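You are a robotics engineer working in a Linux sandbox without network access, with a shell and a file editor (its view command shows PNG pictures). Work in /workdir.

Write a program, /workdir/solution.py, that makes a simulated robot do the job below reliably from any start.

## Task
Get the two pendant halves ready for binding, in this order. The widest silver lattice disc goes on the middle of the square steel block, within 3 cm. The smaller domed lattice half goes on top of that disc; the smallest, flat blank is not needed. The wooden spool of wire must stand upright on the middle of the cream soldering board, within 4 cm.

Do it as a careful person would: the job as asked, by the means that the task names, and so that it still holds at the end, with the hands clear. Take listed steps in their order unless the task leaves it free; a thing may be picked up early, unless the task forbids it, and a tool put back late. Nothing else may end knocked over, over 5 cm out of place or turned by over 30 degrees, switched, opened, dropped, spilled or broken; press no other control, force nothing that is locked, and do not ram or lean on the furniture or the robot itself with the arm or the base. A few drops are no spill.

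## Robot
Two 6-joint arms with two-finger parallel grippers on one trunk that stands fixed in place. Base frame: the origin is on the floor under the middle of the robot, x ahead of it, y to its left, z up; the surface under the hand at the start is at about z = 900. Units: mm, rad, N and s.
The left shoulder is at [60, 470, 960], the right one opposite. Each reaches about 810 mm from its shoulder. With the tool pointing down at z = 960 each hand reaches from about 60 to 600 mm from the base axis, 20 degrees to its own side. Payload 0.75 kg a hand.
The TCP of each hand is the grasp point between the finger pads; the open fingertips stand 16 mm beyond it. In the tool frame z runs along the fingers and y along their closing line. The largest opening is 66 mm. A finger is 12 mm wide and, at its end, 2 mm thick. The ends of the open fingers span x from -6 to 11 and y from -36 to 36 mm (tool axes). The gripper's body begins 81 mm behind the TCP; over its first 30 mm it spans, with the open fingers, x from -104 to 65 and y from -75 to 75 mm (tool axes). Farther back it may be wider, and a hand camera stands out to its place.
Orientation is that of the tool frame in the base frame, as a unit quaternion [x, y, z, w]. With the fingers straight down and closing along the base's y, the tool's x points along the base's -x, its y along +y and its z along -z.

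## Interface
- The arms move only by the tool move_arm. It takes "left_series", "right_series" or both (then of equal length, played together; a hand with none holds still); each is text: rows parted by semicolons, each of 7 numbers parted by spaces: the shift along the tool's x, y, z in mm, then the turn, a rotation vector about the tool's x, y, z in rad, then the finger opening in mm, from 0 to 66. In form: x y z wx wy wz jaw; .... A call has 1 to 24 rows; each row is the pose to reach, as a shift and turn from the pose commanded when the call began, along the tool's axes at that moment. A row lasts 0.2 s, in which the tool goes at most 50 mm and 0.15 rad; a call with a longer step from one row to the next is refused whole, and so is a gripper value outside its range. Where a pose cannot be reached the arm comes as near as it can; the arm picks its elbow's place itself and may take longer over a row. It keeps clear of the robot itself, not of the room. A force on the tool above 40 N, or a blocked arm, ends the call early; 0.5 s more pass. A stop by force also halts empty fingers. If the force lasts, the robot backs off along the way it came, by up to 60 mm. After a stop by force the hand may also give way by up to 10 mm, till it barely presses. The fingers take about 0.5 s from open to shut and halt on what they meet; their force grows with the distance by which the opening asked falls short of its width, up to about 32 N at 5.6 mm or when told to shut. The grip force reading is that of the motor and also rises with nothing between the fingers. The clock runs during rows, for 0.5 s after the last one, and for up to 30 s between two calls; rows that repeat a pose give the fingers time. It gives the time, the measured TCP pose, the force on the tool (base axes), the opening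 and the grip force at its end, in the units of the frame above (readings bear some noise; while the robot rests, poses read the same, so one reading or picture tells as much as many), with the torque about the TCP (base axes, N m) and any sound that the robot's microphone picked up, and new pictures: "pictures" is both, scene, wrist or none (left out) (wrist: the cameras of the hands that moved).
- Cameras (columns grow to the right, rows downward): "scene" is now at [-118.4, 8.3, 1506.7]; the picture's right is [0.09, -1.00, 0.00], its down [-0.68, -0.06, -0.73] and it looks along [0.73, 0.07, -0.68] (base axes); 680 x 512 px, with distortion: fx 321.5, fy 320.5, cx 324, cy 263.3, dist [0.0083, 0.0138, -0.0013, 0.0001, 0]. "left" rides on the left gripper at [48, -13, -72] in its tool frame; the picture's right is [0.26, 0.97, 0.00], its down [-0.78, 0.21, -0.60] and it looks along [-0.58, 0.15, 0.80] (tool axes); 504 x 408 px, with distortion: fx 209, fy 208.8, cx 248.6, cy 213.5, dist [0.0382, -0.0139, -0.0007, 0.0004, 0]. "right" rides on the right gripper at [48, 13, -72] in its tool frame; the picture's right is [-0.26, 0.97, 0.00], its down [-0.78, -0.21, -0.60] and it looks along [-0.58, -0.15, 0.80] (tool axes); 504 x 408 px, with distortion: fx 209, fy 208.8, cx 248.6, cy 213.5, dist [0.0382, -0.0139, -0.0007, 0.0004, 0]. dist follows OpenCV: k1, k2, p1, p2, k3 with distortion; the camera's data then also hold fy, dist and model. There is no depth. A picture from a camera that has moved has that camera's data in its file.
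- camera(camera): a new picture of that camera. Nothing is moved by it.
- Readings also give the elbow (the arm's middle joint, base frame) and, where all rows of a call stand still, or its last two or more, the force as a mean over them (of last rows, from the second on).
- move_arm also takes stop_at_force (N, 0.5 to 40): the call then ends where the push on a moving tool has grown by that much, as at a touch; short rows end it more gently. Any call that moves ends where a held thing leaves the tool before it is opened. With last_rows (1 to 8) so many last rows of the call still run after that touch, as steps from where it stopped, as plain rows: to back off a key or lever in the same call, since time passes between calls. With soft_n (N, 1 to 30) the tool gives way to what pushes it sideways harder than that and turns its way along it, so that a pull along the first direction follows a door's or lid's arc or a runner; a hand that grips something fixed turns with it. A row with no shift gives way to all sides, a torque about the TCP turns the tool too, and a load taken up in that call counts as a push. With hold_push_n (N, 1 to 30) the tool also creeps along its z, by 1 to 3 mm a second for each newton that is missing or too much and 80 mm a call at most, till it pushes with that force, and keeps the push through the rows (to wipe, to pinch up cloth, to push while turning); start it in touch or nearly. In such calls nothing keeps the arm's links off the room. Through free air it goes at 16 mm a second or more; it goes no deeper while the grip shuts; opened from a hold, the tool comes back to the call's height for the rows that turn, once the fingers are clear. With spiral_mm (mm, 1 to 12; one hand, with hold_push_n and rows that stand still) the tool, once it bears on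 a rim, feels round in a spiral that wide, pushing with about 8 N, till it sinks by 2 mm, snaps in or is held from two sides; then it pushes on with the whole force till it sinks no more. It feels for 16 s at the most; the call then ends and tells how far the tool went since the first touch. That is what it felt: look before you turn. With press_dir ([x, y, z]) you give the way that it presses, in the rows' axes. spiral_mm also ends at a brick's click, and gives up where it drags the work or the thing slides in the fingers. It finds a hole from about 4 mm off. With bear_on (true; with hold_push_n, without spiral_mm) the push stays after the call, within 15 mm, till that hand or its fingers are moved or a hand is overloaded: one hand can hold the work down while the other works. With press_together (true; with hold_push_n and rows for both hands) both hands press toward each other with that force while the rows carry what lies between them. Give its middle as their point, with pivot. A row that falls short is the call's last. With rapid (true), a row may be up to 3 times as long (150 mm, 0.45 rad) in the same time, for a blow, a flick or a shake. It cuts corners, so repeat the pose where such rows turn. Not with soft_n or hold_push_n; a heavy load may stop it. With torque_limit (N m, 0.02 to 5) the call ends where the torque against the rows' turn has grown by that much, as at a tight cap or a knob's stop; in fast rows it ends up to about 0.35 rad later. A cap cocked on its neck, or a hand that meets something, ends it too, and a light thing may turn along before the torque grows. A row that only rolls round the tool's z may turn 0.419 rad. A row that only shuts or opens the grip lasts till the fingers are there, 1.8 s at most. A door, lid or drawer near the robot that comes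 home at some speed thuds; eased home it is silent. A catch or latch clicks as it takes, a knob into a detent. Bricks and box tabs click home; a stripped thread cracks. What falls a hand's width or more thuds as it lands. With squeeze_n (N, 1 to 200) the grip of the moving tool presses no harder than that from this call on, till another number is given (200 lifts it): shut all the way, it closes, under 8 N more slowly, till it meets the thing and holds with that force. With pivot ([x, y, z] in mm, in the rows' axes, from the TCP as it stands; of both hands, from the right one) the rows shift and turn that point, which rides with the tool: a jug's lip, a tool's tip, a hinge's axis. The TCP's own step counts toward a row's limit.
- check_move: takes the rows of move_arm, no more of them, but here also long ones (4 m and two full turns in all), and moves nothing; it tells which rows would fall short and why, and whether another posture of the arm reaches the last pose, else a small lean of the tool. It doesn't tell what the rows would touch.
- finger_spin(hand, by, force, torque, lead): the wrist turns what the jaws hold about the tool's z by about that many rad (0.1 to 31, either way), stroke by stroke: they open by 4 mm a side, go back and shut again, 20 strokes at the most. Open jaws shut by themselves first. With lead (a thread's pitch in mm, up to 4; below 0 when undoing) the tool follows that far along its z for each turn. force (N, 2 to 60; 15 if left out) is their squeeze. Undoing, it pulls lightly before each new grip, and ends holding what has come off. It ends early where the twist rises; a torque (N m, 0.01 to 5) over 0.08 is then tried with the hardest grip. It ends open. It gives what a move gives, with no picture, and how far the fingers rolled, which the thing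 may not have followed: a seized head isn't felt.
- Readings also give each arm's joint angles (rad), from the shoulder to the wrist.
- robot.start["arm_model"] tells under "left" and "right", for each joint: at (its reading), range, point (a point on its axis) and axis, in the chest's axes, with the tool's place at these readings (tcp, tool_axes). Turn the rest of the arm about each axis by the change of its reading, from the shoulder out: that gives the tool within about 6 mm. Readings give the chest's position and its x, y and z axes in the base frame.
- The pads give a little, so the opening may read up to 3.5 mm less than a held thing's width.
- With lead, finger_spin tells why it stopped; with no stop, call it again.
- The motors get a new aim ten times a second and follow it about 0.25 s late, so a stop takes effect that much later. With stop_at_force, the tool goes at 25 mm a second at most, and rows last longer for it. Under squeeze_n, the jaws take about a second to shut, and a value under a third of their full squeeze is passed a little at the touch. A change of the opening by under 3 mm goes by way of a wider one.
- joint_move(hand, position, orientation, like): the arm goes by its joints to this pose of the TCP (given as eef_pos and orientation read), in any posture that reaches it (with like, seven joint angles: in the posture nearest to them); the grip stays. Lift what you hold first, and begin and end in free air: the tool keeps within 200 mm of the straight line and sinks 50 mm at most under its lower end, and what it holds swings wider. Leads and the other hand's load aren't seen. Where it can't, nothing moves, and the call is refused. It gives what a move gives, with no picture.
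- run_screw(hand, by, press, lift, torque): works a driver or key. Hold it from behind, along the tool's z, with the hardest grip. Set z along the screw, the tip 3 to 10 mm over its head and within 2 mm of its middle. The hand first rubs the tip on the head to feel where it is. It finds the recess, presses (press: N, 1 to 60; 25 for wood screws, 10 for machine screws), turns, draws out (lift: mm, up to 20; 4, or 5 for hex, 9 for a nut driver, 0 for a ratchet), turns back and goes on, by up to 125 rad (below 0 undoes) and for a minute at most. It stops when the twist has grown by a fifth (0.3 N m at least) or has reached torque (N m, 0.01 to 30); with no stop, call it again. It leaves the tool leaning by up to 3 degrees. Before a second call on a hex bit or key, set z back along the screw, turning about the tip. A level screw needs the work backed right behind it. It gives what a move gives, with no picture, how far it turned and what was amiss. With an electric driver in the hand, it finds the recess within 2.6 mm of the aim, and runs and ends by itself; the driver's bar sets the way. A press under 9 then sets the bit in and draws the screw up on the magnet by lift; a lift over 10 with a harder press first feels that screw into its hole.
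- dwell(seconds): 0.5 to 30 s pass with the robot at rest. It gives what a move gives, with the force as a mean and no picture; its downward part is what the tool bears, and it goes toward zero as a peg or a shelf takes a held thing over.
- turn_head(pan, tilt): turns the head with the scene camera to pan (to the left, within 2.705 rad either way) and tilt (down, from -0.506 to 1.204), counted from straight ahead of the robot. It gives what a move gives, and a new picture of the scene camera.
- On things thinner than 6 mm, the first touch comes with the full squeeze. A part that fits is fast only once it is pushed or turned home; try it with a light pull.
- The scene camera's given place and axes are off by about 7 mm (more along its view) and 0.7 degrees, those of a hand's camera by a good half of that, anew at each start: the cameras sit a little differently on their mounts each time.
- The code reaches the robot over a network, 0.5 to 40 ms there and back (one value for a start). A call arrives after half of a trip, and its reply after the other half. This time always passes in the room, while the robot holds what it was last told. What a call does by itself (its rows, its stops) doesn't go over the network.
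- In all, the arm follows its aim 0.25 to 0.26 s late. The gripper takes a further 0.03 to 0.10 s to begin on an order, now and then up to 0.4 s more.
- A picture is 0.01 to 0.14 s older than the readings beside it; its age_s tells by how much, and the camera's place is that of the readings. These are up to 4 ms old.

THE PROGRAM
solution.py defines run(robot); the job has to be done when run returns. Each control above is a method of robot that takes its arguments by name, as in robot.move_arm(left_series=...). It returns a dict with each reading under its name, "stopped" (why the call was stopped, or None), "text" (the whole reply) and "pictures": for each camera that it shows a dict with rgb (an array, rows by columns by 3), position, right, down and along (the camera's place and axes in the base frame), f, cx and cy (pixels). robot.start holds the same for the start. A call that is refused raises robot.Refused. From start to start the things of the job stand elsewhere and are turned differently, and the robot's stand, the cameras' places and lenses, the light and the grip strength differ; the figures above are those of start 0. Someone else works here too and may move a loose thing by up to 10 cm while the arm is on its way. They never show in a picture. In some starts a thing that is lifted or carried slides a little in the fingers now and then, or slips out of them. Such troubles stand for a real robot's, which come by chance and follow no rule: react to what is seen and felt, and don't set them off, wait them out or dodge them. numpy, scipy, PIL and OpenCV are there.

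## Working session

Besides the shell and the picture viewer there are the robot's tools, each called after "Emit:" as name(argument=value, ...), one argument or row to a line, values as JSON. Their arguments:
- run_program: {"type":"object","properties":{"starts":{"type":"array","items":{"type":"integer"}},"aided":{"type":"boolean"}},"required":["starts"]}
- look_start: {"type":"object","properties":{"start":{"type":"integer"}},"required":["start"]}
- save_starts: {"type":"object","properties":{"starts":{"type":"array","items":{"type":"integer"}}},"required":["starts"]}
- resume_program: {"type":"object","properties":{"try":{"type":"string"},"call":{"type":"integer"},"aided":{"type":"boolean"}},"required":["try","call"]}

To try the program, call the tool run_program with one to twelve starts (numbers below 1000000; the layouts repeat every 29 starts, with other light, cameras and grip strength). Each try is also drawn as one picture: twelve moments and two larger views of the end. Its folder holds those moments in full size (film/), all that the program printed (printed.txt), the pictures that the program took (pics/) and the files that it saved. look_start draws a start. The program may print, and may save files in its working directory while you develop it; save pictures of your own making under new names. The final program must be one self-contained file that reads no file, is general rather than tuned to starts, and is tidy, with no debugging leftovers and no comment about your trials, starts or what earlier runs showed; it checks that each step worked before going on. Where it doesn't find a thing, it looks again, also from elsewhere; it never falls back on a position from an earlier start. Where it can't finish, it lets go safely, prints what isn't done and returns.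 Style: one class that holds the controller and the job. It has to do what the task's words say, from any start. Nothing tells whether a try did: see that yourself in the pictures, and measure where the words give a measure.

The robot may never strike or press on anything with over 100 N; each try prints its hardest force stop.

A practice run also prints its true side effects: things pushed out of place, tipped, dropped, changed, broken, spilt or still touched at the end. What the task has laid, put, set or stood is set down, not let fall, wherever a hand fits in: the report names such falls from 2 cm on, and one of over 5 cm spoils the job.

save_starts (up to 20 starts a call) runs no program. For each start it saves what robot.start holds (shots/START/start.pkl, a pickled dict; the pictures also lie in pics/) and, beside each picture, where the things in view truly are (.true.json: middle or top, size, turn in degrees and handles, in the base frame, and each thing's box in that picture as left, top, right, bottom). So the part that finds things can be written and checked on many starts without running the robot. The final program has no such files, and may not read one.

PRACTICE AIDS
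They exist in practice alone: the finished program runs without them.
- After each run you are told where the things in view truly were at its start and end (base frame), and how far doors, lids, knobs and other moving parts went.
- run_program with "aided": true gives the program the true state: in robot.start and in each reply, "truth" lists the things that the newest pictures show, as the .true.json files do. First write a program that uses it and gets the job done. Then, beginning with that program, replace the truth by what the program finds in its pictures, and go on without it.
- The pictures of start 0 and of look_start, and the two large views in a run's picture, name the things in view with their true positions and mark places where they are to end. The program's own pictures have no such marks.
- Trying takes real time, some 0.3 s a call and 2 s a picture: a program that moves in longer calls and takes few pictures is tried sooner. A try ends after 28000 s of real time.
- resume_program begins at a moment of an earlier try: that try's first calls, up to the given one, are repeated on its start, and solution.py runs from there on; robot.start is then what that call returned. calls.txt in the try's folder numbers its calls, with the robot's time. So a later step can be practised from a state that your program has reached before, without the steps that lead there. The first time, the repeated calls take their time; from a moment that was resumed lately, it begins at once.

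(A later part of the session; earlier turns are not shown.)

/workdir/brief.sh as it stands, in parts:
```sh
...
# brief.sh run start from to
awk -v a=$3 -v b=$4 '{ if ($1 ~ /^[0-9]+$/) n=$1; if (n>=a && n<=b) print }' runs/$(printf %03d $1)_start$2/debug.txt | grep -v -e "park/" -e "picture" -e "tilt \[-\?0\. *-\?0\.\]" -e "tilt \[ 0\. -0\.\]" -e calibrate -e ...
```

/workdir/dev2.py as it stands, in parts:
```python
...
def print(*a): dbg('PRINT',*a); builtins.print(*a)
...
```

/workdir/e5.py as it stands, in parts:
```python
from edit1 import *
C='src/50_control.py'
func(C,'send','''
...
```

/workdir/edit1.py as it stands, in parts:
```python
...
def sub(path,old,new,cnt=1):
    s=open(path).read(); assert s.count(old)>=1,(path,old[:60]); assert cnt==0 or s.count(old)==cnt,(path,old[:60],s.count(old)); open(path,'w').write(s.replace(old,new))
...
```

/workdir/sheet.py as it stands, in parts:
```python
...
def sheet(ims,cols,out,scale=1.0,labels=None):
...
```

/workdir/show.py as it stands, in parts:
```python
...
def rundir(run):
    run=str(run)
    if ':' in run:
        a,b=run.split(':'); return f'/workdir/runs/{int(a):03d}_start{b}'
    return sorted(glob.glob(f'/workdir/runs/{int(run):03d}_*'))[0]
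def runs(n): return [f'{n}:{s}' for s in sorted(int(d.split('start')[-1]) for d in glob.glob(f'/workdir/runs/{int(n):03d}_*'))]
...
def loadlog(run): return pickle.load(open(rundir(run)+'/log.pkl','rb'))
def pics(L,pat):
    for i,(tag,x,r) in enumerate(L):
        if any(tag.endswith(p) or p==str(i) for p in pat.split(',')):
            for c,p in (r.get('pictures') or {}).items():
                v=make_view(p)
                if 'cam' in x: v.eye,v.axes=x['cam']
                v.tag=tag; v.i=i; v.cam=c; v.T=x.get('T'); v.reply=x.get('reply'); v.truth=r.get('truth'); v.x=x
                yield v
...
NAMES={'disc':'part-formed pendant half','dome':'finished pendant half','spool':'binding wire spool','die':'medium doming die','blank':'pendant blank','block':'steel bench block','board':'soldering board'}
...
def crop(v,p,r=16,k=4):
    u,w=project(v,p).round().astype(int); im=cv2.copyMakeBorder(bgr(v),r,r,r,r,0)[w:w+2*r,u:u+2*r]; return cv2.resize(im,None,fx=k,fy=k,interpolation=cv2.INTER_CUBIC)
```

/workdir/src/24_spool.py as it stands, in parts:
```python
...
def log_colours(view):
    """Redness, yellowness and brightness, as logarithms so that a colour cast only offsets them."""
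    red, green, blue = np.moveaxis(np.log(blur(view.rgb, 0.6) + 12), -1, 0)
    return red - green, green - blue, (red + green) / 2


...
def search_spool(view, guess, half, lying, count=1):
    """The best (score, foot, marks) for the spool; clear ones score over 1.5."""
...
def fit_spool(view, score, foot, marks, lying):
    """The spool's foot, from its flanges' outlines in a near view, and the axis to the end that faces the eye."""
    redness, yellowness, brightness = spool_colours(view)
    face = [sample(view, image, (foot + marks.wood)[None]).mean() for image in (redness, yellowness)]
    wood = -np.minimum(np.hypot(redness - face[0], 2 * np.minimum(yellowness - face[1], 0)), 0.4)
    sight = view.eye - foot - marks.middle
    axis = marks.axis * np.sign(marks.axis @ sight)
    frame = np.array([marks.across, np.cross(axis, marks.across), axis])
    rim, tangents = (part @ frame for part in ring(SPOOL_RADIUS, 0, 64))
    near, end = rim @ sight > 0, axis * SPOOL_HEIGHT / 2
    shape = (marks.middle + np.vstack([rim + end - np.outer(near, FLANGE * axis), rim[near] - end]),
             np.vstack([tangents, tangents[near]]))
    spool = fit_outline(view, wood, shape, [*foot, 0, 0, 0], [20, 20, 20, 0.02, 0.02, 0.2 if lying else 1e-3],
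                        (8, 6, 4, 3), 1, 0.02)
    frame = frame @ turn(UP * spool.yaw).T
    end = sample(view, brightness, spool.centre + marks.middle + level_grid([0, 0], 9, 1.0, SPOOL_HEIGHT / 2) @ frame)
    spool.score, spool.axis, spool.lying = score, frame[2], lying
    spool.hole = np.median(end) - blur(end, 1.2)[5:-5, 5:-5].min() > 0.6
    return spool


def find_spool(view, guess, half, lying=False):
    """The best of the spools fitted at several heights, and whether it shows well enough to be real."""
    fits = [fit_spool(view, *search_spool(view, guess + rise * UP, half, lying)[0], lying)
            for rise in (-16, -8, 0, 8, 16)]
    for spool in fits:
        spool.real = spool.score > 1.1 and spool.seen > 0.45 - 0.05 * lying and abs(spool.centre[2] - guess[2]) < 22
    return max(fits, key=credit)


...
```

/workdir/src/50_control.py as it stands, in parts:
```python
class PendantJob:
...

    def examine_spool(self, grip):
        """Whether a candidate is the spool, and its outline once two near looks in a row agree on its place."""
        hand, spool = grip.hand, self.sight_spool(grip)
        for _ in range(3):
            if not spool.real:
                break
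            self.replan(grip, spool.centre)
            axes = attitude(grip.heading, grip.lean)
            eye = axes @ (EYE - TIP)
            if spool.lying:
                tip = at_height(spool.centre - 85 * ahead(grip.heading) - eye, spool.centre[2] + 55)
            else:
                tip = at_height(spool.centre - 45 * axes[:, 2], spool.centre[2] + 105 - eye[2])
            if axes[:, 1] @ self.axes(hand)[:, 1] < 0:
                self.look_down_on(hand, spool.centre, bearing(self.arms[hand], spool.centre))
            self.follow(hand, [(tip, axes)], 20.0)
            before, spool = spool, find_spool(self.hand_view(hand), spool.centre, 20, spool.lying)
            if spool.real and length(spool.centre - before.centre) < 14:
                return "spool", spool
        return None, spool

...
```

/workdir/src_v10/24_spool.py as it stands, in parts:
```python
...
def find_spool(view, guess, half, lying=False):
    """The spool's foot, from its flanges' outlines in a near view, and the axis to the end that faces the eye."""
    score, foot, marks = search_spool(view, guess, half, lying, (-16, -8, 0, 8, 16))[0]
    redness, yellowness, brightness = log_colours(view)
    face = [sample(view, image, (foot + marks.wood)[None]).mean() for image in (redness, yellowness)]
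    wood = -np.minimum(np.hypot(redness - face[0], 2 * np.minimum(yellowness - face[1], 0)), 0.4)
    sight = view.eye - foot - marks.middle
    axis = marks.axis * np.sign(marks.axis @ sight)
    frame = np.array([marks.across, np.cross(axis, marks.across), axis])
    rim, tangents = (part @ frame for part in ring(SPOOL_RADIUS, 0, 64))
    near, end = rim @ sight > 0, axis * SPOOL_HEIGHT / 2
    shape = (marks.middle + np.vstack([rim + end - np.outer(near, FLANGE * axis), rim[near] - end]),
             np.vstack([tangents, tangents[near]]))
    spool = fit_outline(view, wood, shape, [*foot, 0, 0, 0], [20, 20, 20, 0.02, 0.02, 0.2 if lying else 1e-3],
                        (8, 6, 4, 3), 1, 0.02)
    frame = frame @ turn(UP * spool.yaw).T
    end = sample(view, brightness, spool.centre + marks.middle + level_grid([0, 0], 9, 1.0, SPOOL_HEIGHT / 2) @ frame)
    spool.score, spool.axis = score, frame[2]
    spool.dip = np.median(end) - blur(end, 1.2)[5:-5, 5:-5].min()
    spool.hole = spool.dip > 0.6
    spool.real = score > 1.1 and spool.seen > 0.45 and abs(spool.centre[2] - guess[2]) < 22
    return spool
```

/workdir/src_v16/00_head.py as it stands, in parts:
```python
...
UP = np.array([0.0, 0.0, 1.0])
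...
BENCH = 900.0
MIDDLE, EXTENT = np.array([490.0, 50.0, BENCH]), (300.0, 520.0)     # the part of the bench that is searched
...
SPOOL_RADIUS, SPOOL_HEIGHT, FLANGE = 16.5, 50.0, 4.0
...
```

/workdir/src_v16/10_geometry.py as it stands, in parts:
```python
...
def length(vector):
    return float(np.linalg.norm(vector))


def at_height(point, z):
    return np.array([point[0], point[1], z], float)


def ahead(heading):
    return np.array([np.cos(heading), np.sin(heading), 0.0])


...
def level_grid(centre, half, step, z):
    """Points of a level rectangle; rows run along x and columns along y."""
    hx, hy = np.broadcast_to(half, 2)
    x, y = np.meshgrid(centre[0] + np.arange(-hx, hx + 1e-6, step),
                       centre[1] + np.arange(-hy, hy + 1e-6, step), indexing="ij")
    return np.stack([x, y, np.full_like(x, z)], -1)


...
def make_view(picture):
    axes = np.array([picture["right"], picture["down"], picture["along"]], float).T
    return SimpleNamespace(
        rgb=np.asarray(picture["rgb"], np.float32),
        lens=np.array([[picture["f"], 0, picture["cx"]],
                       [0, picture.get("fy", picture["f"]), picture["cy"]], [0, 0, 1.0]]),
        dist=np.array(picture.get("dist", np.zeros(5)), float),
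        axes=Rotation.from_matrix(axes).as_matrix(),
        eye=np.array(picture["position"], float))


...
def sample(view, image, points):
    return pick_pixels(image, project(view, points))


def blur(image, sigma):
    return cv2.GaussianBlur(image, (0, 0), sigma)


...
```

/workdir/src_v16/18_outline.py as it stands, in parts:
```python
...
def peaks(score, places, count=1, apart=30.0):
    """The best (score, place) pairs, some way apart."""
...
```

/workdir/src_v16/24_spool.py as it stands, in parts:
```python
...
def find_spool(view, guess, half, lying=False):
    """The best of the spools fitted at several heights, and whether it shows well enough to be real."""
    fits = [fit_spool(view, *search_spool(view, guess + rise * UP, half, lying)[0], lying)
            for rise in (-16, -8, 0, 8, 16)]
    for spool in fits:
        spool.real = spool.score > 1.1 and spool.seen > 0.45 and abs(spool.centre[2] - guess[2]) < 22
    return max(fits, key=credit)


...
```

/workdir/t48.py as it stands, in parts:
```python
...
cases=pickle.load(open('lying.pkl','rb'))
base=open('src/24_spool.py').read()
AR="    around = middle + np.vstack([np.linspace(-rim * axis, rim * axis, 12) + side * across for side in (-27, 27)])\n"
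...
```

```bash
cd /workdir && cat > e.py <<'E'
from edit1 import *
sub('src/24_spool.py','spool.seen > 0.45 and','spool.seen > 0.45 - 0.05 * lying and')
E
python3 e.py; bash build.sh; bash brief.sh 23 121 625 682 120 | grep -v -e sink -e read_scene | awk '/T binding/{l=$0; next} {if(l)print l; l=""; print}' | head -40
cat > q6.py <<'E'
import lib
from show import *
src=open('src/24_spool.py').read().replace("    spool.hole = np","    spool.dip = np.median(end) - blur(end, 1.2)[5:-5, 5:-5].min()\n    spool.hole = np"); exec(src,vars(lib))
import re
H=[];N=[];ims=[];lab=[]
for n in (21,22,23):
  for r in runs(n):
    L=loadlog.__wrapped__(r)
    for v in pics(L,'examine_spool'):
        if v.i+1<len(L) and 'lying' in L[v.i+1][0]:
            t=open(rundir(r)+'/debug.txt').read(); c=np.array(re.search(r' %d picture\n.*?find_spool \[(.*?)\]'%v.i,t,re.S)[1].split(),float)
            s=lib.find_spool(v,c,20,True); e=s.centre+16.5*UP+25*s.axis; f=(v.eye-e)@s.axis/length(v.eye-e)
            H.append((s.dip,f,crop(v,e,50,0.9),r,v.i))
H.sort(key=lambda h:h[0]); sheet([h[2] for h in H],13,'v/a.png',1.0,labels=[f'{h[0]:.2f} {h[1]:.1f}' for h in H]); print([(round(h[0],2),h[3],h[4]) for h in H if 0.35<h[0]<0.9])
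E
python3 q6.py | sed 's/np.float32//g'
```

```text
unused [] long []
missing attrs [] unused methods []
 626 sight_spool/look_down_on r [452 -233. 1057] F [-17, -5, -6] 66.1
 627 sight_spool/look_down_on r [515 -168 1023] F [-26, -9, -9] 66.1
 * find_spool [503 -109 908] tilt [-1 -0] seen 0.99 score 2.33
 * plan_lying_grip right lean 0.95 head 1.56
 629 examine_spool r [506 -102 965] F [21, 8, -2] 66.1
 * find_spool [502 -105 905. ] tilt [1 0] seen 0.64 score 2.38
 631 lying_spool r [504 -97 958] F [-1, -1, 3] 66.1
 632 lying_spool/reach r [500 -94 938] F [4, 0, 4] 66.1
 641 grasp/set_jaw r [504 -96 908] F [-2, -0, 3] 31.5
 T binding w [501, -104, 916] 90
 642 carry/reach r [501 -98. 939] F [-0, 0, -10] 31.5
 T binding w [499, -105, 947] 90
 643 carry r [450 -230 963] F [-12, -6, -4] 31.5
 T binding w [451, -230, 979] 125
 644 carry r [357 -332 950] F [16, 4, -1] 31.5
 T binding w [362, -339, 960] 162
 645 carry r [308 -368 951] F [-0, 1, -10] 31.5
 T binding w [310, -378, 929] 175
 662 set_down/release/set_jaw r [309. -366 918] F [-3, 1, 1] 66.1
 663 release/reach r [315 -394 969] F [1, 1, -10] 66.1
 * plan_lying_grip right lean 0.30 head 5.59
 668 sight_spool/look_down_on r [293 -347 1029] F [12, 6, 6] 66.1
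 669 sight_spool/look_down_on r [288 -345 1020] F [13, 7, 6] 66.1
 * find_spool [313 -385 889] tilt [-1 -0] seen 0.51 score 1.26
 * find_spool [304 -375 902] tilt [0 0] seen 0.98 score 0.87
PRINT Trouble: the spool lies otherwise than it seemed from afar.
 * plan_lying_grip right lean 0.30 head 6.57
 674 sight_spool/look_down_on r [290 -376 1019] F [11, 5, 6] 66.1
 * find_spool [319 -378. 881] tilt [0 -0] seen 0.50 score 0.77
 * find_spool [304 -375 904] tilt [1 0] seen 1.00 score 0.89
PRINT Trouble: looking for the spool at [299. -369.] showed nothing.
 * plan_lying_grip right lean 0.95 head 5.89
 678 sight_spool/look_down_on r [596 -293 1029. ] F [-18, -9, -6] 66.1
 679 sight_spool/look_down_on r [624 -286 1021] F [-22, -11, -7] 66.1
 * find_spool [677 -305 924. ] tilt [-0 0] seen 0.23 score 1.72
 * find_spool [731 -351. 856] tilt [-0 -0] seen 0.24 score 1.29
PRINT Trouble: looking for the spool at [686. -308.] showed nothing.
 * plan_lying_grip right lean 0.50 head 7.16Traceback (most recent call last):
  File "/workdir/q6.py", line 13, in <module>
    H.append((s.dip,f,crop(v,e,50,0.9),r,v.i))
                      ~~~~^^^^^^^^^^^^
  File "/workdir/show.py", line 45, in crop
    u,w=project(v,p).round().astype(int); im=cv2.copyMakeBorder(bgr(v),r,r,r,r,0)[w:w+2*r,u:u+2*r]; return cv2.resize(im,None,fx=k,fy=k,interpolation=cv2.INTER_CUBIC)
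                                                                                                           ~~~~~~~~~~^^^^^^^^^^^^^^^^^^^^^^^^^^^^^^^^^^^^^^^^^^^^^^^^^
cv2.error: OpenCV(4.12.0) /io/opencv/modules/imgproc/src/resize.cpp:4208: error: (-215:Assertion failed) !ssize.empty() in function 'resize'
```

View /workdir/v/a.png

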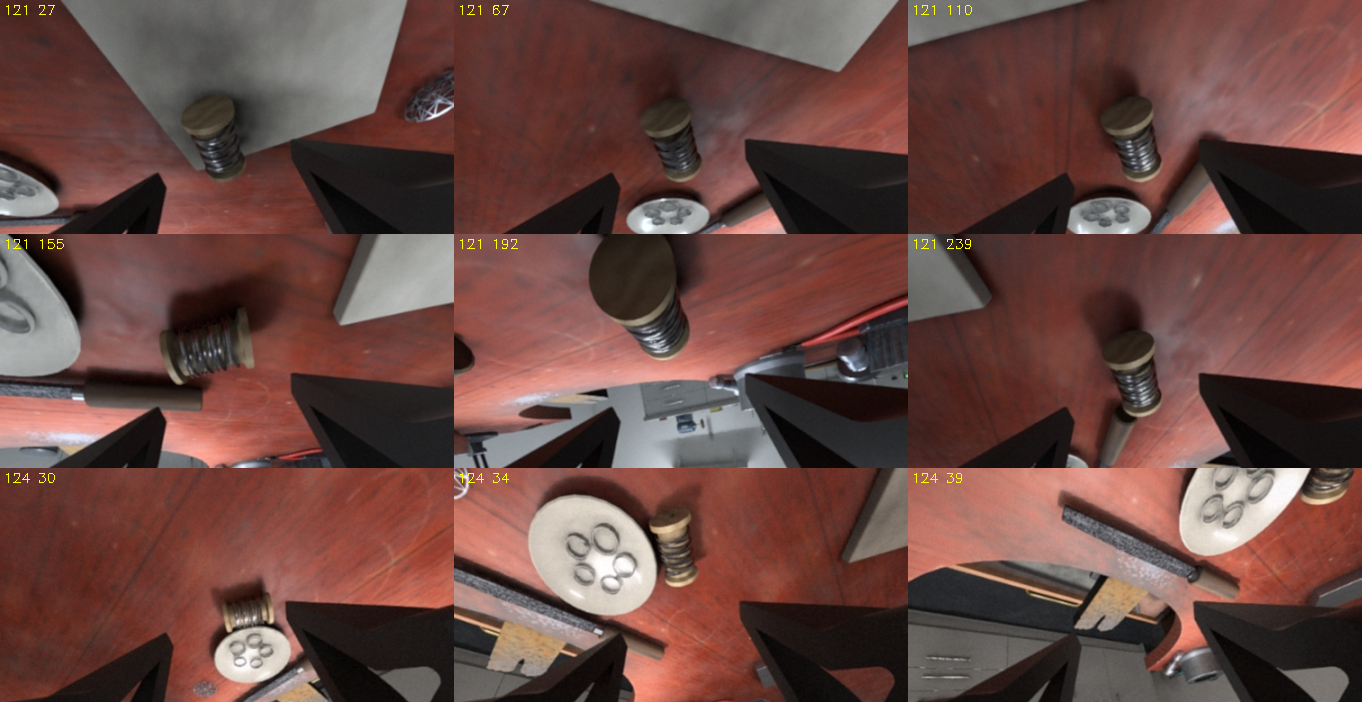

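```bash
cd /workdir && sed -i 's/crop(v,e,50,0.9)/cv2.resize(bgr(v)[:200,100:400],(150,100),interpolation=cv2.INTER_AREA)/; s/for h in H\],13,.v\/a.png./for h in H],9,"v\/holes.png"/' q6.py && python3 q6.py | sed 's/np.float32//g'
```

```text
[((0.56), '23:121', 589), ((0.59), '23:121', 263), ((0.61), '22:146', 62), ((0.62), '23:121', 630), ((0.7), '22:134', 69), ((0.73), '23:121', 155), ((0.9), '22:125', 357)]
```

View /workdir/v/holes.png

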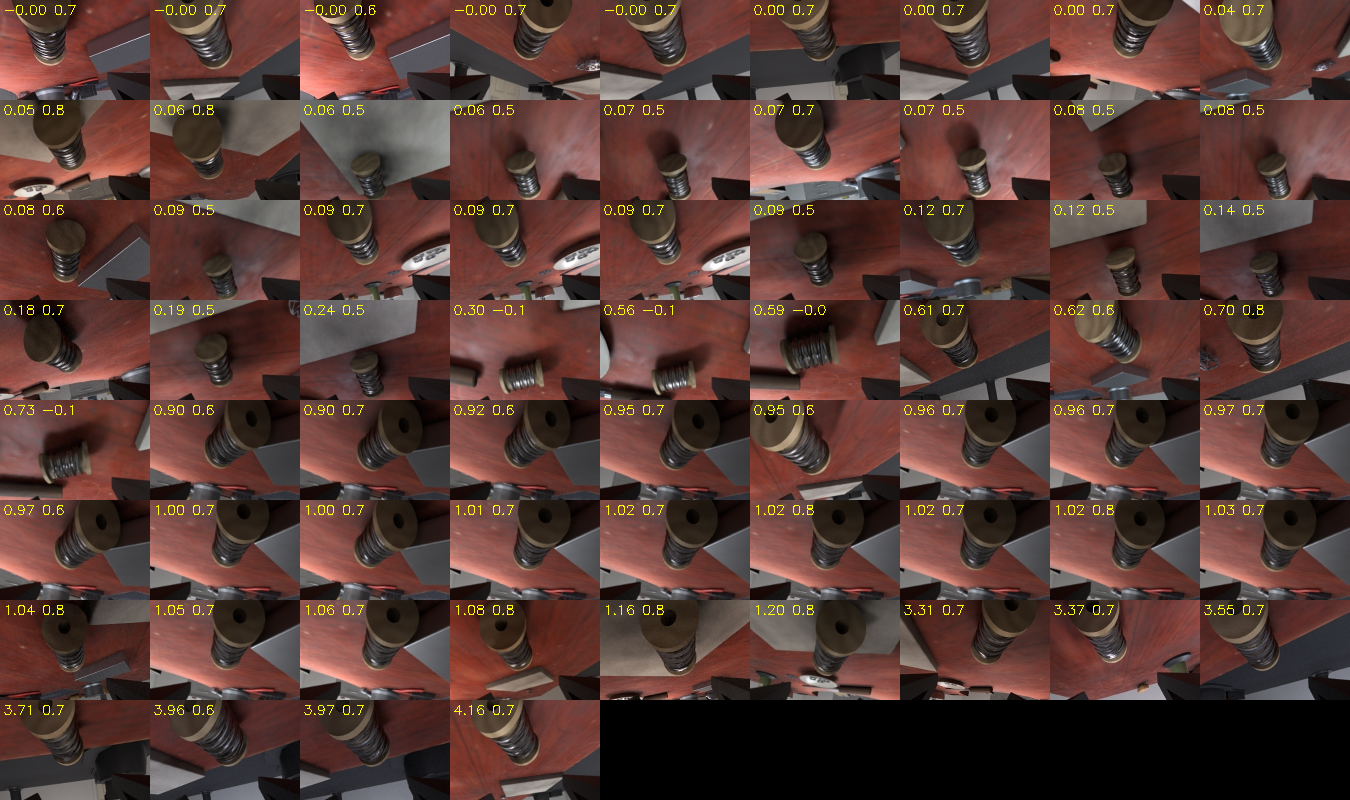

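```bash
cd /workdir && cat > e.py <<'E'
from edit1 import *
sub('src/24_spool.py','spool.hole = np.median(end) - blur(end, 1.2)[5:-5, 5:-5].min() > 0.6','spool.hole = end.all() and np.median(end) - blur(end, 1.2)[5:-5, 5:-5].min() > 0.45')
sub('src/50_control.py','''                tip = at_height(spool.centre - 85 * ahead(grip.heading) - eye, spool.centre[2] + 55)
''','''                back = (65 + 60 * grip.lean) * ahead(grip.heading)      # keeps the near end inside the picture
                tip = at_height(spool.centre - back - eye, spool.centre[2] + 55)
''')
E
python3 e.py; cp -r src src_v17; bash build.sh dev2.py hook_tip2.py
```

```text
unused ['NAMES', 'hook'] long []
missing attrs [] unused methods []
```

Emit:
run_program(
  starts=[121,124,129,132,133,135,136,137],
  aided=true,
)

```text
start 121: the program ran to its end; ended at 223 s after 130 calls; force stops 0; side effects: none; picture: runs/024_start121/film.png
truly, at the start (base frame, mm): part-formed pendant half middle [290.0, 210.0, 902.0], turned 89.0 degrees; steel bench block top [525.0, 55.0, 920.0], turned -62.0 degrees; finished pendant half middle [363.0, -8.0, 904.0], turned -57.0 degrees; binding wire spool middle [535.0, -152.0, 925.0], turned 45.0 degrees; soldering board top [343.0, -154.0, 914.0], turned 116.0 degrees; soldering board middle [343.0, -154.0, 907.0], turned 118.0 degrees; steel bench block middle [525.0, 55.0, 910.0], turned -56.0 degrees; medium doming die middle [560.0, 220.0, 926.0], turned -90.0 degrees; silver ring middle [463.0, -363.0, 906.0], turned -90.0 degrees; silver ring middle [455.0, -387.0, 906.0], turned -90.0 degrees; silver ring middle [487.0, -363.0, 906.0], turned -90.0 degrees; parts dish middle [475.0, -380.0, 909.0], turned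 -90.0 degrees; hand file middle [550.0, -375.0, 911.0], turned -86.0 degrees; silver ring middle [495.0, -387.0, 906.0], turned -90.0 degrees
truly, at the end (base frame, mm): part-formed pendant half middle [290.0, 210.0, 902.0], turned 89.0 degrees; steel bench block top [525.0, 55.0, 920.0], turned -62.0 degrees; finished pendant half middle [363.0, -8.0, 904.0], turned -57.0 degrees; binding wire spool middle [349.0, -164.0, 939.0], turned 34.0 degrees; soldering board top [343.0, -154.0, 914.0], turned 116.0 degrees; gas knob middle [480.0, -610.0, 1056.0], turned to 0.0 degrees (shut 0.0, open 90.0); spark button middle [471.0, -584.0, 1025.0], slid to -0.0 (shut 0.0, open 5.0); butane torch middle [486.0, -626.0, 972.0], turned -70.0 degrees; nail brush middle [512.0, -850.0, 917.0], turned -90.0 degrees; smallest ball punch middle [560.0, 624.0, 950.0], turned -90.0 degrees; slim ball punch middle [560.0, 572.0, 951.0], turned -90.0 degrees; pendant blank middle [485.0, -490.0, 901.0], turned -90.0 degrees; smaller ball punch middle [560.0, 520.0, 952.0], turned -90.0 degrees; burnt ring middle [580.0, -630.0, 902.0], turned -60.0 degrees
truly, parts that move: gas knob turns from 0 (shut) to 90 (open) degrees: 0 at the start, 0 to 0 on the way, 0 at the end; spark button slides from 0 (shut) to 5 (open) mm: -0 at the start, -0 to -0 on the way, -0 at the end; chain-nose pliers handle turns from 0 (shut) to 28 (open) degrees: 0 at the start, 0 to 0 on the way, 0 at the end
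dropped at [ 352. -161.  913.]
Trouble: the spool lies otherwise than it seemed from afar.
The spool is 11 mm from the middle of the board.
The job is done.

start 124: the program ran to its end; ended at 106 s after 66 calls; force stops 0; side effects: none; picture: runs/024_start124/film.png
truly, at the start (base frame, mm): part-formed pendant half middle [364.0, 334.0, 902.0], turned -70.0 degrees; steel bench block top [544.0, 141.0, 920.0], turned 158.0 degrees; finished pendant half middle [353.0, 225.0, 904.0], turned 1.0 degrees; binding wire spool middle [683.0, 71.0, 925.0], turned 15.0 degrees; soldering board top [310.0, -55.0, 914.0], turned -34.0 degrees; gas knob middle [591.0, -460.0, 1056.0], turned to 0.0 degrees (shut 0.0, open 90.0); spark button middle [582.0, -434.0, 1025.0], slid to -0.0 (shut 0.0, open 5.0); butane torch middle [597.0, -476.0, 972.0], turned -70.0 degrees; medium doming die middle [560.0, 370.0, 926.0], turned -90.0 degrees; steel bench block middle [544.0, 141.0, 910.0], turned 164.0 degrees; nail brush middle [512.0, -700.0, 917.0], turned -90.0 degrees; soldering board middle [310.0, -55.0, 907.0], turned -32.0 degrees; pendant blank middle [596.0, -340.0, 901.0], turned -90.0 degrees; parts dish middle [586.0, -230.0, 909.0], turned -90.0 degrees
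truly, at the end (base frame, mm): part-formed pendant half middle [364.0, 334.0, 902.0], turned -70.0 degrees; steel bench block top [544.0, 141.0, 920.0], turned 158.0 degrees; finished pendant half middle [353.0, 225.0, 904.0], turned 1.0 degrees; binding wire spool middle [315.0, -53.0, 939.0], turned -20.0 degrees; soldering board top [310.0, -55.0, 914.0], turned -34.0 degrees; nail brush middle [512.0, -700.0, 917.0], turned -90.0 degrees; slim ball punch middle [560.0, 722.0, 951.0], turned -90.0 degrees; smallest ball punch middle [560.0, 774.0, 950.0], turned -90.0 degrees; smaller ball punch middle [560.0, 670.0, 952.0], turned -90.0 degrees; small ball punch middle [560.0, 618.0, 953.0], turned -90.0 degrees; punch rack middle [560.0, 670.0, 920.0], turned -90.0 degrees; medium ball punch middle [560.0, 566.0, 955.0], turned -90.0 degrees
truly, parts that move: gas knob turns from 0 (shut) to 90 (open) degrees: 0 at the start, 0 to 0 on the way, 0 at the end; spark button slides from 0 (shut) to 5 (open) mm: -0 at the start, -0 to -0 on the way, -0 at the end; chain-nose pliers handle turns from 0 (shut) to 28 (open) degrees: 0 at the start, 0 to 0 on the way, 0 at the end; sweeps drawer slides from 0 (shut) to 260 (open) mm: 0 at the start, 0 to 0 on the way, 0 at the end
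dropped at [388. -35. 908.]
The spool is 4 mm from the middle of the board.
The job is done.

start 129: the program ran to its end; ended at 90 s after 47 calls; force stops 0; side effects: none; picture: runs/024_start129/film.png
truly, at the start (base frame, mm): part-formed pendant half middle [250.0, 157.0, 902.0], turned -26.0 degrees; steel bench block top [498.0, 144.0, 920.0], turned 156.0 degrees; finished pendant half middle [326.0, 108.0, 904.0], turned -44.0 degrees; binding wire spool middle [564.0, -65.0, 925.0], turned -145.0 degrees; soldering board top [342.0, -76.0, 914.0], turned 78.0 degrees; soldering board middle [342.0, -76.0, 907.0], turned 80.0 degrees; steel bench block middle [498.0, 144.0, 910.0], turned 162.0 degrees; medium doming die middle [560.0, 320.0, 926.0], turned -90.0 degrees; silver ring middle [481.0, -263.0, 906.0], turned -90.0 degrees; silver ring middle [473.0, -287.0, 906.0], turned -90.0 degrees; silver ring middle [505.0, -263.0, 906.0], turned -90.0 degrees; parts dish middle [493.0, -280.0, 909.0], turned -90.0 degrees; hand file middle [568.0, -275.0, 911.0], turned -86.0 degrees; silver ring middle [493.0, -301.0, 906.0], turned -90.0 degrees; silver ring middle [513.0, -287.0, 906.0], turned -90.0 degrees; pendant blank middle [503.0, -390.0, 901.0], turned -90.0 degrees
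truly, at the end (base frame, mm): part-formed pendant half middle [250.0, 157.0, 902.0], turned -26.0 degrees; steel bench block top [498.0, 144.0, 920.0], turned 156.0 degrees; finished pendant half middle [326.0, 108.0, 904.0], turned -44.0 degrees; binding wire spool middle [344.0, -68.0, 939.0], turned -167.0 degrees; soldering board top [342.0, -76.0, 914.0], turned 78.0 degrees; gas knob middle [498.0, -510.0, 1056.0], turned to 0.0 degrees (shut 0.0, open 90.0); nail brush middle [512.0, -750.0, 917.0], turned -90.0 degrees; spark button middle [489.0, -484.0, 1025.0], slid to -0.0 (shut 0.0, open 5.0); smallest ball punch middle [560.0, 724.0, 950.0], turned -90.0 degrees; slim ball punch middle [560.0, 672.0, 951.0], turned -90.0 degrees; butane torch middle [504.0, -526.0, 972.0], turned -70.0 degrees; smaller ball punch middle [560.0, 620.0, 952.0], turned -90.0 degrees; small ball punch middle [560.0, 568.0, 953.0], turned -90.0 degrees; punch rack middle [560.0, 620.0, 920.0], turned -90.0 degrees; medium ball punch middle [560.0, 516.0, 955.0], turned -90.0 degrees
truly, parts that move: gas knob turns from 0 (shut) to 90 (open) degrees: 0 at the start, 0 to 0 on the way, 0 at the end; spark button slides from 0 (shut) to 5 (open) mm: -0 at the start, -0 to -0 on the way, -0 at the end; chain-nose pliers handle turns from 0 (shut) to 28 (open) degrees: 0 at the start, 0 to 0 on the way, 0 at the end
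dropped at [449. -67. 904.]
The spool is 8 mm from the middle of the board.
The job is done.

start 132: the program ran to its end; ended at 118 s after 64 calls; force stops 0; side effects: none; picture: runs/024_start132/film.png
truly, at the start (base frame, mm): part-formed pendant half middle [326.0, 295.0, 902.0], turned 72.0 degrees; steel bench block top [561.0, 208.0, 920.0], turned -96.0 degrees; finished pendant half middle [376.0, 28.0, 904.0], turned 162.0 degrees; binding wire spool middle [682.0, 85.0, 925.0], turned -36.0 degrees; soldering board top [385.0, -93.0, 914.0], turned -8.0 degrees; soldering board middle [385.0, -93.0, 907.0], turned -6.0 degrees; steel bench block middle [561.0, 208.0, 910.0], turned -90.0 degrees; medium doming die middle [560.0, 320.0, 926.0], turned -90.0 degrees; silver ring middle [543.0, -173.0, 906.0], turned -90.0 degrees; silver ring middle [535.0, -197.0, 906.0], turned -90.0 degrees; parts dish middle [555.0, -190.0, 909.0], turned -90.0 degrees; silver ring middle [567.0, -173.0, 906.0], turned -90.0 degrees; silver ring middle [555.0, -211.0, 906.0], turned -90.0 degrees; silver ring middle [575.0, -196.0, 906.0], turned -90.0 degrees; hand file middle [630.0, -185.0, 911.0], turned -86.0 degrees; pendant blank middle [565.0, -300.0, 901.0], turned -90.0 degrees
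truly, at the end (base frame, mm): part-formed pendant half middle [326.0, 295.0, 902.0], turned 72.0 degrees; steel bench block top [561.0, 208.0, 920.0], turned -96.0 degrees; finished pendant half middle [376.0, 28.0, 904.0], turned 162.0 degrees; binding wire spool middle [388.0, -85.0, 939.0], turned -73.0 degrees; soldering board top [385.0, -93.0, 914.0], turned -8.0 degrees; nail brush middle [512.0, -750.0, 917.0], turned -90.0 degrees; smallest ball punch middle [560.0, 724.0, 950.0], turned -90.0 degrees; slim ball punch middle [560.0, 672.0, 951.0], turned -90.0 degrees; smaller ball punch middle [560.0, 620.0, 952.0], turned -90.0 degrees; small ball punch middle [560.0, 568.0, 953.0], turned -90.0 degrees; punch rack middle [560.0, 620.0, 920.0], turned -90.0 degrees; medium ball punch middle [560.0, 516.0, 955.0], turned -90.0 degrees
truly, parts that move: gas knob turns from 0 (shut) to 90 (open) degrees: 0 at the start, 0 to 0 on the way, 0 at the end; chain-nose pliers handle turns from 0 (shut) to 28 (open) degrees: 0 at the start, 0 to 0 on the way, 0 at the end; spark button slides from 0 (shut) to 5 (open) mm: -0 at the start, -0 to -0 on the way, -0 at the end
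Trouble: looking for the spool at [680.  84.] showed nothing.
dropped at [383. -91. 913.]
The spool is 9 mm from the middle of the board.
The job is done.

start 133: the program ran to its end; ended at 89 s after 47 calls; force stops 0; side effects: none; picture: runs/024_start133/film.png
truly, at the start (base frame, mm): part-formed pendant half middle [436.0, 149.0, 902.0], turned -59.0 degrees; steel bench block top [559.0, 1.0, 920.0], turned -52.0 degrees; finished pendant half middle [289.0, -74.0, 904.0], turned 160.0 degrees; binding wire spool middle [621.0, -184.0, 925.0], turned -137.0 degrees; soldering board top [301.0, -270.0, 914.0], turned -96.0 degrees; soldering board middle [301.0, -270.0, 907.0], turned -94.0 degrees; smallest ball punch middle [560.0, 624.0, 950.0], turned -90.0 degrees; silver ring middle [493.0, -363.0, 906.0], turned -90.0 degrees; silver ring middle [485.0, -387.0, 906.0], turned -90.0 degrees; slim ball punch middle [560.0, 572.0, 951.0], turned -90.0 degrees; parts dish middle [505.0, -380.0, 909.0], turned -90.0 degrees; silver ring middle [517.0, -363.0, 906.0], turned -90.0 degrees; silver ring middle [505.0, -401.0, 906.0], turned -90.0 degrees; silver ring middle [525.0, -386.0, 906.0], turned -90.0 degrees; smaller ball punch middle [560.0, 520.0, 952.0], turned -90.0 degrees; hand file middle [580.0, -375.0, 911.0], turned -86.0 degrees
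truly, at the end (base frame, mm): part-formed pendant half middle [436.0, 149.0, 902.0], turned -59.0 degrees; steel bench block top [559.0, 1.0, 920.0], turned -52.0 degrees; finished pendant half middle [289.0, -74.0, 904.0], turned 160.0 degrees; binding wire spool middle [301.0, -268.0, 939.0], turned -122.0 degrees; soldering board top [301.0, -270.0, 914.0], turned -96.0 degrees; gas knob middle [510.0, -610.0, 1056.0], turned to 0.0 degrees (shut 0.0, open 90.0); spark button middle [501.0, -584.0, 1025.0], slid to -0.0 (shut 0.0, open 5.0); butane torch middle [516.0, -626.0, 972.0], turned -70.0 degrees; nail brush middle [512.0, -850.0, 917.0], turned -90.0 degrees; smallest ball punch middle [560.0, 624.0, 950.0], turned -90.0 degrees; slim ball punch middle [560.0, 572.0, 951.0], turned -90.0 degrees; smaller ball punch middle [560.0, 520.0, 952.0], turned -90.0 degrees; pendant blank middle [515.0, -490.0, 901.0], turned -90.0 degrees
truly, parts that move: spark button slides from 0 (shut) to 5 (open) mm: -0 at the start, -0 to -0 on the way, -0 at the end; gas knob turns from 0 (shut) to 90 (open) degrees: 0 at the start, 0 to 0 on the way, 0 at the end; chain-nose pliers handle turns from 0 (shut) to 28 (open) degrees: 0 at the start, 0 to 0 on the way, 0 at the end
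dropped at [ 413. -241.  902.]
The spool is 2 mm from the middle of the board.
The job is done.

start 135: the program ran to its end; ended at 171 s after 109 calls; force stops 0; side effects: none; picture: runs/024_start135/film.png
truly, at the start (base frame, mm): part-formed pendant half middle [247.0, 268.0, 902.0], turned -86.0 degrees; steel bench block top [494.0, 85.0, 920.0], turned -135.0 degrees; finished pendant half middle [264.0, 21.0, 904.0], turned 146.0 degrees; binding wire spool middle [562.0, -27.0, 925.0], turned -177.0 degrees; soldering board top [333.0, -158.0, 914.0], turned -103.0 degrees; soldering board middle [333.0, -158.0, 907.0], turned -101.0 degrees; steel bench block middle [494.0, 85.0, 910.0], turned -129.0 degrees; medium doming die middle [560.0, 270.0, 926.0], turned -90.0 degrees; silver ring middle [448.0, -313.0, 906.0], turned -90.0 degrees; silver ring middle [440.0, -337.0, 906.0], turned -90.0 degrees; parts dish middle [460.0, -330.0, 909.0], turned -90.0 degrees; hand file middle [535.0, -325.0, 911.0], turned -86.0 degrees; silver ring middle [460.0, -351.0, 906.0], turned -90.0 degrees; medium ball punch middle [560.0, 466.0, 955.0], turned -90.0 degrees; small ball punch middle [560.0, 518.0, 953.0], turned -90.0 degrees
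truly, at the end (base frame, mm): part-formed pendant half middle [247.0, 268.0, 902.0], turned -86.0 degrees; steel bench block top [494.0, 85.0, 920.0], turned -135.0 degrees; finished pendant half middle [264.0, 21.0, 904.0], turned 146.0 degrees; binding wire spool middle [331.0, -149.0, 939.0], turned 115.0 degrees; soldering board top [332.0, -158.0, 914.0], turned -102.0 degrees; gas knob middle [465.0, -560.0, 1056.0], turned to 0.0 degrees (shut 0.0, open 90.0); spark button middle [456.0, -534.0, 1025.0], slid to -0.0 (shut 0.0, open 5.0); butane torch middle [471.0, -576.0, 972.0], turned -70.0 degrees; nail brush middle [512.0, -800.0, 917.0], turned -90.0 degrees; smallest ball punch middle [560.0, 674.0, 950.0], turned -90.0 degrees; slim ball punch middle [560.0, 622.0, 951.0], turned -90.0 degrees; smaller ball punch middle [560.0, 570.0, 952.0], turned -90.0 degrees; punch rack middle [560.0, 570.0, 920.0], turned -90.0 degrees; small ball punch middle [560.0, 518.0, 953.0], turned -90.0 degrees; pendant blank middle [470.0, -440.0, 901.0], turned -90.0 degrees
truly, parts that move: gas knob turns from 0 (shut) to 90 (open) degrees: 0 at the start, 0 to 0 on the way, 0 at the end; spark button slides from 0 (shut) to 5 (open) mm: -0 at the start, -0 to -0 on the way, -0 at the end; chain-nose pliers handle turns from 0 (shut) to 28 (open) degrees: 0 at the start, 0 to 0 on the way, 0 at the end
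dropped at [ 440. -105.  911.]
The spool is 8 mm from the middle of the board.
The job is done.

start 136: the program ran to its end; ended at 102 s after 67 calls; force stops 0; side effects: none; picture: runs/024_start136/film.png
truly, at the start (base frame, mm): part-formed pendant half middle [416.0, 237.0, 902.0], turned 22.0 degrees; steel bench block top [535.0, 240.0, 920.0], turned 90.0 degrees; finished pendant half middle [403.0, 308.0, 904.0], turned 49.0 degrees; binding wire spool middle [637.0, 205.0, 925.0], turned 12.0 degrees; soldering board top [441.0, 12.0, 914.0], turned -156.0 degrees; gas knob middle [560.0, -409.0, 1056.0], turned to 0.0 degrees (shut 0.0, open 90.0); spark button middle [551.0, -383.0, 1025.0], slid to -0.0 (shut 0.0, open 5.0); butane torch middle [566.0, -425.0, 972.0], turned -70.0 degrees; steel bench block middle [535.0, 240.0, 910.0], turned 96.0 degrees; soldering board middle [441.0, 12.0, 907.0], turned -154.0 degrees; medium doming die middle [560.0, 370.0, 926.0], turned -90.0 degrees; nail brush middle [512.0, -700.0, 917.0], turned -90.0 degrees; pendant blank middle [565.0, -289.0, 901.0], turned -90.0 degrees; burnt ring middle [660.0, -429.0, 902.0], turned -60.0 degrees; silver ring middle [535.0, -186.0, 906.0], turned -90.0 degrees
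truly, at the end (base frame, mm): part-formed pendant half middle [416.0, 237.0, 902.0], turned 22.0 degrees; steel bench block top [535.0, 240.0, 920.0], turned 90.0 degrees; finished pendant half middle [403.0, 308.0, 904.0], turned 49.0 degrees; binding wire spool middle [448.0, -3.0, 939.0], turned -27.0 degrees; soldering board top [441.0, 12.0, 914.0], turned -156.0 degrees; nail brush middle [512.0, -700.0, 917.0], turned -90.0 degrees; slim ball punch middle [560.0, 722.0, 951.0], turned -90.0 degrees; smaller ball punch middle [560.0, 670.0, 952.0], turned -90.0 degrees; smallest ball punch middle [560.0, 774.0, 950.0], turned -90.0 degrees; small ball punch middle [560.0, 618.0, 953.0], turned -90.0 degrees; punch rack middle [560.0, 670.0, 920.0], turned -90.0 degrees; medium ball punch middle [560.0, 566.0, 955.0], turned -90.0 degrees
truly, parts that move: gas knob turns from 0 (shut) to 90 (open) degrees: 0 at the start, 0 to 0 on the way, 0 at the end; spark button slides from 0 (shut) to 5 (open) mm: -0 at the start, -0 to -0 on the way, -0 at the end; chain-nose pliers handle turns from 0 (shut) to 28 (open) degrees: 0 at the start, 0 to 0 on the way, 0 at the end
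dropped at [535. 108. 905.]
The spool is 16 mm from the middle of the board.
The job is done.

start 137: the program ran to its end; ended at 581 s after 244 calls; force stops 0; side effects: wire spool tipped; picture: runs/024_start137/film.png
truly, at the start (base frame, mm): part-formed pendant half middle [266.0, 319.0, 902.0], turned -103.0 degrees; steel bench block top [567.0, 184.0, 920.0], turned -175.0 degrees; finished pendant half middle [280.0, 185.0, 904.0], turned 132.0 degrees; binding wire spool middle [495.0, 13.0, 925.0], turned 117.0 degrees; soldering board top [313.0, -8.0, 914.0], turned 41.0 degrees; medium doming die middle [560.0, 320.0, 926.0], turned -90.0 degrees; gas knob middle [560.0, -453.0, 1056.0], turned to 0.0 degrees (shut 0.0, open 90.0); spark button middle [551.0, -427.0, 1025.0], slid to -0.0 (shut 0.0, open 5.0); steel bench block middle [567.0, 184.0, 910.0], turned -169.0 degrees; butane torch middle [566.0, -469.0, 972.0], turned -70.0 degrees; small ball punch middle [560.0, 568.0, 953.0], turned -90.0 degrees; smaller ball punch middle [560.0, 620.0, 952.0], turned -90.0 degrees; soldering board middle [313.0, -8.0, 907.0], turned 43.0 degrees; pendant blank middle [565.0, -333.0, 901.0], turned -90.0 degrees; punch rack middle [560.0, 620.0, 920.0], turned -90.0 degrees; slim ball punch middle [560.0, 672.0, 951.0], turned -90.0 degrees
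truly, at the end (base frame, mm): part-formed pendant half middle [266.0, 319.0, 902.0], turned -103.0 degrees; steel bench block top [567.0, 184.0, 920.0], turned -175.0 degrees; finished pendant half middle [280.0, 185.0, 904.0], turned 132.0 degrees; binding wire spool middle [513.0, 115.0, 916.0], turned -168.0 degrees; soldering board top [313.0, -8.0, 914.0], turned 41.0 degrees; nail brush middle [512.0, -750.0, 917.0], turned -90.0 degrees; smaller ball punch middle [560.0, 620.0, 952.0], turned -90.0 degrees; small ball punch middle [560.0, 568.0, 953.0], turned -90.0 degrees; punch rack middle [560.0, 620.0, 920.0], turned -90.0 degrees; medium ball punch middle [560.0, 516.0, 955.0], turned -90.0 degrees; gas knob middle [573.0, -465.0, 1056.0], turned to 0.0 degrees (shut 0.0, open 90.0)
truly, parts that move: gas knob turns from 0 (shut) to 90 (open) degrees: 0 at the start, 0 to 0 on the way, 0 at the end; spark button slides from 0 (shut) to 5 (open) mm: -0 at the start, -0 to -0 on the way, -0 at the end; chain-nose pliers handle turns from 0 (shut) to 28 (open) degrees: 0 at the start, 0 to 0 on the way, 0 at the end; sweeps drawer slides from 0 (shut) to 260 (open) mm: 0 at the start, 0 to 0 on the way, 0 at the end
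Trouble: looking for the spool at [500.  12.] showed nothing.
dropped at [323. -13. 916.]
Trouble: stopped in row 20 (left hand): the held thing left the tool; the commanded pose is now the measured one.
Trouble: looking for the spool at [ 712. -236.] showed nothing.
Trouble: the spool lies otherwise than it seemed from afar.
Trouble: looking for the spool at [ 546. -199.] showed nothing.
Trouble: looking for the spool at [ 702. -330.] showed nothing.
Trouble: looking for the spool at [242.  32.] showed nothing.
Trouble: looking for the spool at [ 612. -242.] showed nothing.
Trouble: looking for the spool at [ 698. -230.] showed nothing.
Trouble: looking for the spool at [270.  60.] showed nothing.
Trouble: looking for the spool at [317.  55.] showed nothing.
Trouble: looking for the spool at [290.  78.] showed nothing.
Trouble: looking for the spool at [ 534. -452.] showed nothing.
Trouble: looking for the spool at [212. -20.] showed nothing.
Trouble: looking for the spool at [ 594. -468.] showed nothing.
Trouble: looking for the spool at [ 612. -244.] showed nothing.
Trouble: looking for the spool at [ 604. -216.] showed nothing.
Trouble: looking for the spool at [ 546. -464.] showed nothing.
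Trouble: looking for the spool at [232.  22.] showed nothing.
Trouble: the spool lies otherwise than it seemed from afar.
Trouble: looking for the spool at [ 545. -194.] showed nothing.
Not done: placing the spool
```

```bash
cd /workdir && for a in "24 137" "24 132" "22 130"; do bash brief.sh $a 0 9 100 | grep -e find_spool -e "T bind" -e PRINT; echo; done; grep -n -A14 "^def make_search" src/18_outline.py; grep -A12 "^def peaks" src/18_outline.py; cat > q7.py <<'E'
from show import *
def changed_places(before, view):
    change = sum(np.abs(blur(a - b, 1.0)) for a, b in zip(log_colours(view), log_colours(before)))
    places = level_grid(MIDDLE, EXTENT, 2.0, BENCH)
    score = blur(np.minimum(sample(view, change, places + SPOOL_RADIUS * UP), 0.6), 6.0)
    return peaks(score, places, 4)
for n in (20,21,22,23,24):
  for r in runs(n):
    if n==20 and r not in('20:142','20:146'): continue
    L=loadlog.__wrapped__(r); V=list(pics(L,'survey')); k=0
    for a,b in zip(V,V[1:]):
        if a.x['kw']==b.x['kw'] and any('tipped' in q[0] or 'left the' in str(q[2].get('stopped')) for q in L[a.i:b.i]):
            t=b.T.get(NAMES['spool']); 
            if t and t.get('tilt',0)<20: continue
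            out=[]
            for s,p in changed_places(a,b):
                sc,f,m=search_spool(b,p,24,True)[0]; out.append(f'{s:.2f} d{length((f-t["centre"])[:2]) if t else 0:.0f} s{sc:.1f}')
            print(r,b.i,' | '.join(out))
E
python3 q7.py
```

```text
 * find_spool [495 17 898] tilt [-1 -0] seen 0.90 score 2.45
 T binding w [556, -34, 925] 0
 * find_spool [510 1 911] tilt [1 1] seen 0.39 score 1.20
PRINT Trouble: looking for the spool at [500. 12.] showed nothing.

 * find_spool [679 86 899] tilt [-2 0] seen 0.66 score 2.31
 T binding w [659, 87, 925] 0
 T binding w [652, 87, 925] 0
 * find_spool [661. 86 898] tilt [-2 1] seen 0.69 score 2.20

 * find_spool [654 47 897] tilt [2 -3. ] seen 0.88 score 2.57
 T binding w [652, 29, 925] 0
 T binding w [651, 21, 925] 0
 * find_spool [648 26 894] tilt [2 -2] seen 0.68 score 1.89

5:def make_search(view, centre, half, step, margin):
6-    """A level grid of places, and a probe that averages an image over points around each of them."""
7-    places = level_grid(centre, half, step, centre[2])
8-    rows, columns = places.shape[:2]
9-    margin = step * np.ceil(margin / step + 1)
10-    levels = {}
11-
12-    def probe(image, points):
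13-        total = np.zeros((rows, columns), np.float32)
14-        for x, y, z in points:
15-            key = id(image), round(z)
16-            if key not in levels:
17-                levels[key] = sample(view, image, level_grid(centre, np.add(half, margin), step, centre[2] + key[1]))
18-            i, j = round((margin + x) / step), round((margin + y) / step)
19-            total += levels[key][i:i + rows, j:j + columns]
def peaks(score, places, count=1, apart=30.0):
    """The best (score, place) pairs, some way apart."""
    score, found = score.copy(), []
    for _ in range(count):
        index = np.unravel_index(score.argmax(), score.shape)
        found.append((float(score[index]), places[index]))
        score[np.linalg.norm(places - places[index], axis=-1) < apart] = -np.inf
    return found


def fit_outline(view, image, shape, pose, spreads, reaches, order, clear):
    """Shift, tilt and turn a shape (points and tangents) onto the steps (order 1) or ridges (order 2) near it.

20:142 30 0.51 d0 s-1.0 | 0.50 d0 s-0.4 | 0.26 d0 s-0.6 | 0.20 d0 s-1.0
20:142 122 0.53 d0 s1.6 | 0.52 d0 s-0.5 | 0.50 d0 s-0.4 | 0.47 d0 s1.6
20:146 104 0.57 d0 s1.3 | 0.52 d0 s-0.7 | 0.52 d0 s-1.0 | 0.41 d0 s-0.6
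20:146 126 0.26 d0 s0.9 | 0.18 d0 s0.9 | 0.14 d0 s0.8 | 0.10 d0 s0.7
21:125 21 0.50 d11 s1.6 | 0.50 d152 s-0.1 | 0.49 d164 s-0.1 | 0.48 d11 s1.6
21:130 75 0.32 d14 s0.9 | 0.25 d21 s1.1 | 0.17 d25 s-0.6 | 0.11 d21 s0.6
21:131 19 0.52 d121 s-0.8 | 0.52 d121 s-0.8 | 0.51 d15 s2.1 | 0.44 d21 s1.7
21:131 121 0.06 d19 s2.0 | 0.06 d626 s1.0 | 0.05 d392 s0.3 | 0.05 d329 s0.5
21:138 19 0.54 d16 s1.1 | 0.51 d282 s-0.8 | 0.50 d282 s-0.8 | 0.41 d217 s-0.7
21:142 20 0.53 d15 s1.6 | 0.52 d245 s-0.4 | 0.50 d287 s-0.4 | 0.47 d15 s1.6
21:146 23 0.56 d9 s0.7 | 0.52 d118 s-0.9 | 0.51 d83 s-0.8 | 0.43 d83 s-0.8
22:122 23 0.54 d279 s-0.3 | 0.52 d237 s-1.7 | 0.47 d4 s1.5 | 0.43 d4 s1.5
22:125 22 0.54 d16 s1.3 | 0.51 d212 s-0.1 | 0.49 d218 s-0.1 | 0.49 d16 s1.3
22:130 32 0.51 d12 s1.5 | 0.50 d191 s0.1 | 0.48 d11 s-0.1 | 0.46 d198 s0.2
22:131 21 0.52 d128 s-0.8 | 0.52 d128 s-0.8 | 0.51 d14 s1.8 | 0.47 d16 s1.7
22:131 43 0.51 d90 s-0.1 | 0.50 d16 s2.3 | 0.47 d16 s2.3 | 0.46 d90 s-0.1
22:134 18 0.53 d11 s1.6 | 0.51 d97 s-1.3 | 0.51 d85 s-1.3 | 0.49 d11 s1.6
22:138 19 0.51 d291 s-0.8 | 0.50 d262 s-0.8 | 0.42 d318 s-0.7 | 0.37 d32 s0.8
22:142 19 0.53 d16 s1.6 | 0.52 d241 s-0.5 | 0.50 d277 s-0.4 | 0.48 d16 s1.6
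22:146 23 0.57 d7 s1.3 | 0.52 d73 s-0.8 | 0.52 d112 s-1.0 | 0.51 d6 s0.9
23:121 17 0.52 d26 s1.5 | 0.49 d119 s-0.4 | 0.48 d145 s-0.4 | 0.43 d102 s-0.3
23:121 259 0.56 d75 s-0.0 | 0.56 d27 s1.7 | 0.48 d27 s1.7 | 0.48 d52 s0.1
23:121 280 0.56 d20 s1.6 | 0.56 d171 s-0.1 | 0.48 d184 s0.2 | 0.47 d33 s1.3
23:124 28 0.58 d11 s0.9 | 0.54 d303 s-1.2 | 0.53 d334 s-0.5 | 0.47 d11 s0.9
23:125 22 0.51 d237 s-0.1 | 0.49 d244 s-0.1 | 0.48 d19 s1.7 | 0.47 d224 s-0.2
23:128 20 0.53 d16 s1.4 | 0.51 d171 s-1.1 | 0.51 d182 s-1.1 | 0.48 d16 s1.4
24:121 17 0.52 d19 s1.5 | 0.50 d124 s-0.3 | 0.47 d153 s-0.4 | 0.44 d97 s-0.4
24:135 19 0.54 d21 s0.9 | 0.51 d124 s-1.2 | 0.51 d136 s-1.2 | 0.38 d33 s0.9
24:137 35 0.51 d242 s-0.4 | 0.50 d316 s-0.5 | 0.49 d5 s1.5 | 0.47 d233 s-0.4
24:137 147 0.57 d13 s1.1 | 0.53 d84 s0.5 | 0.52 d108 s-1.0 | 0.41 d13 s1.1
```

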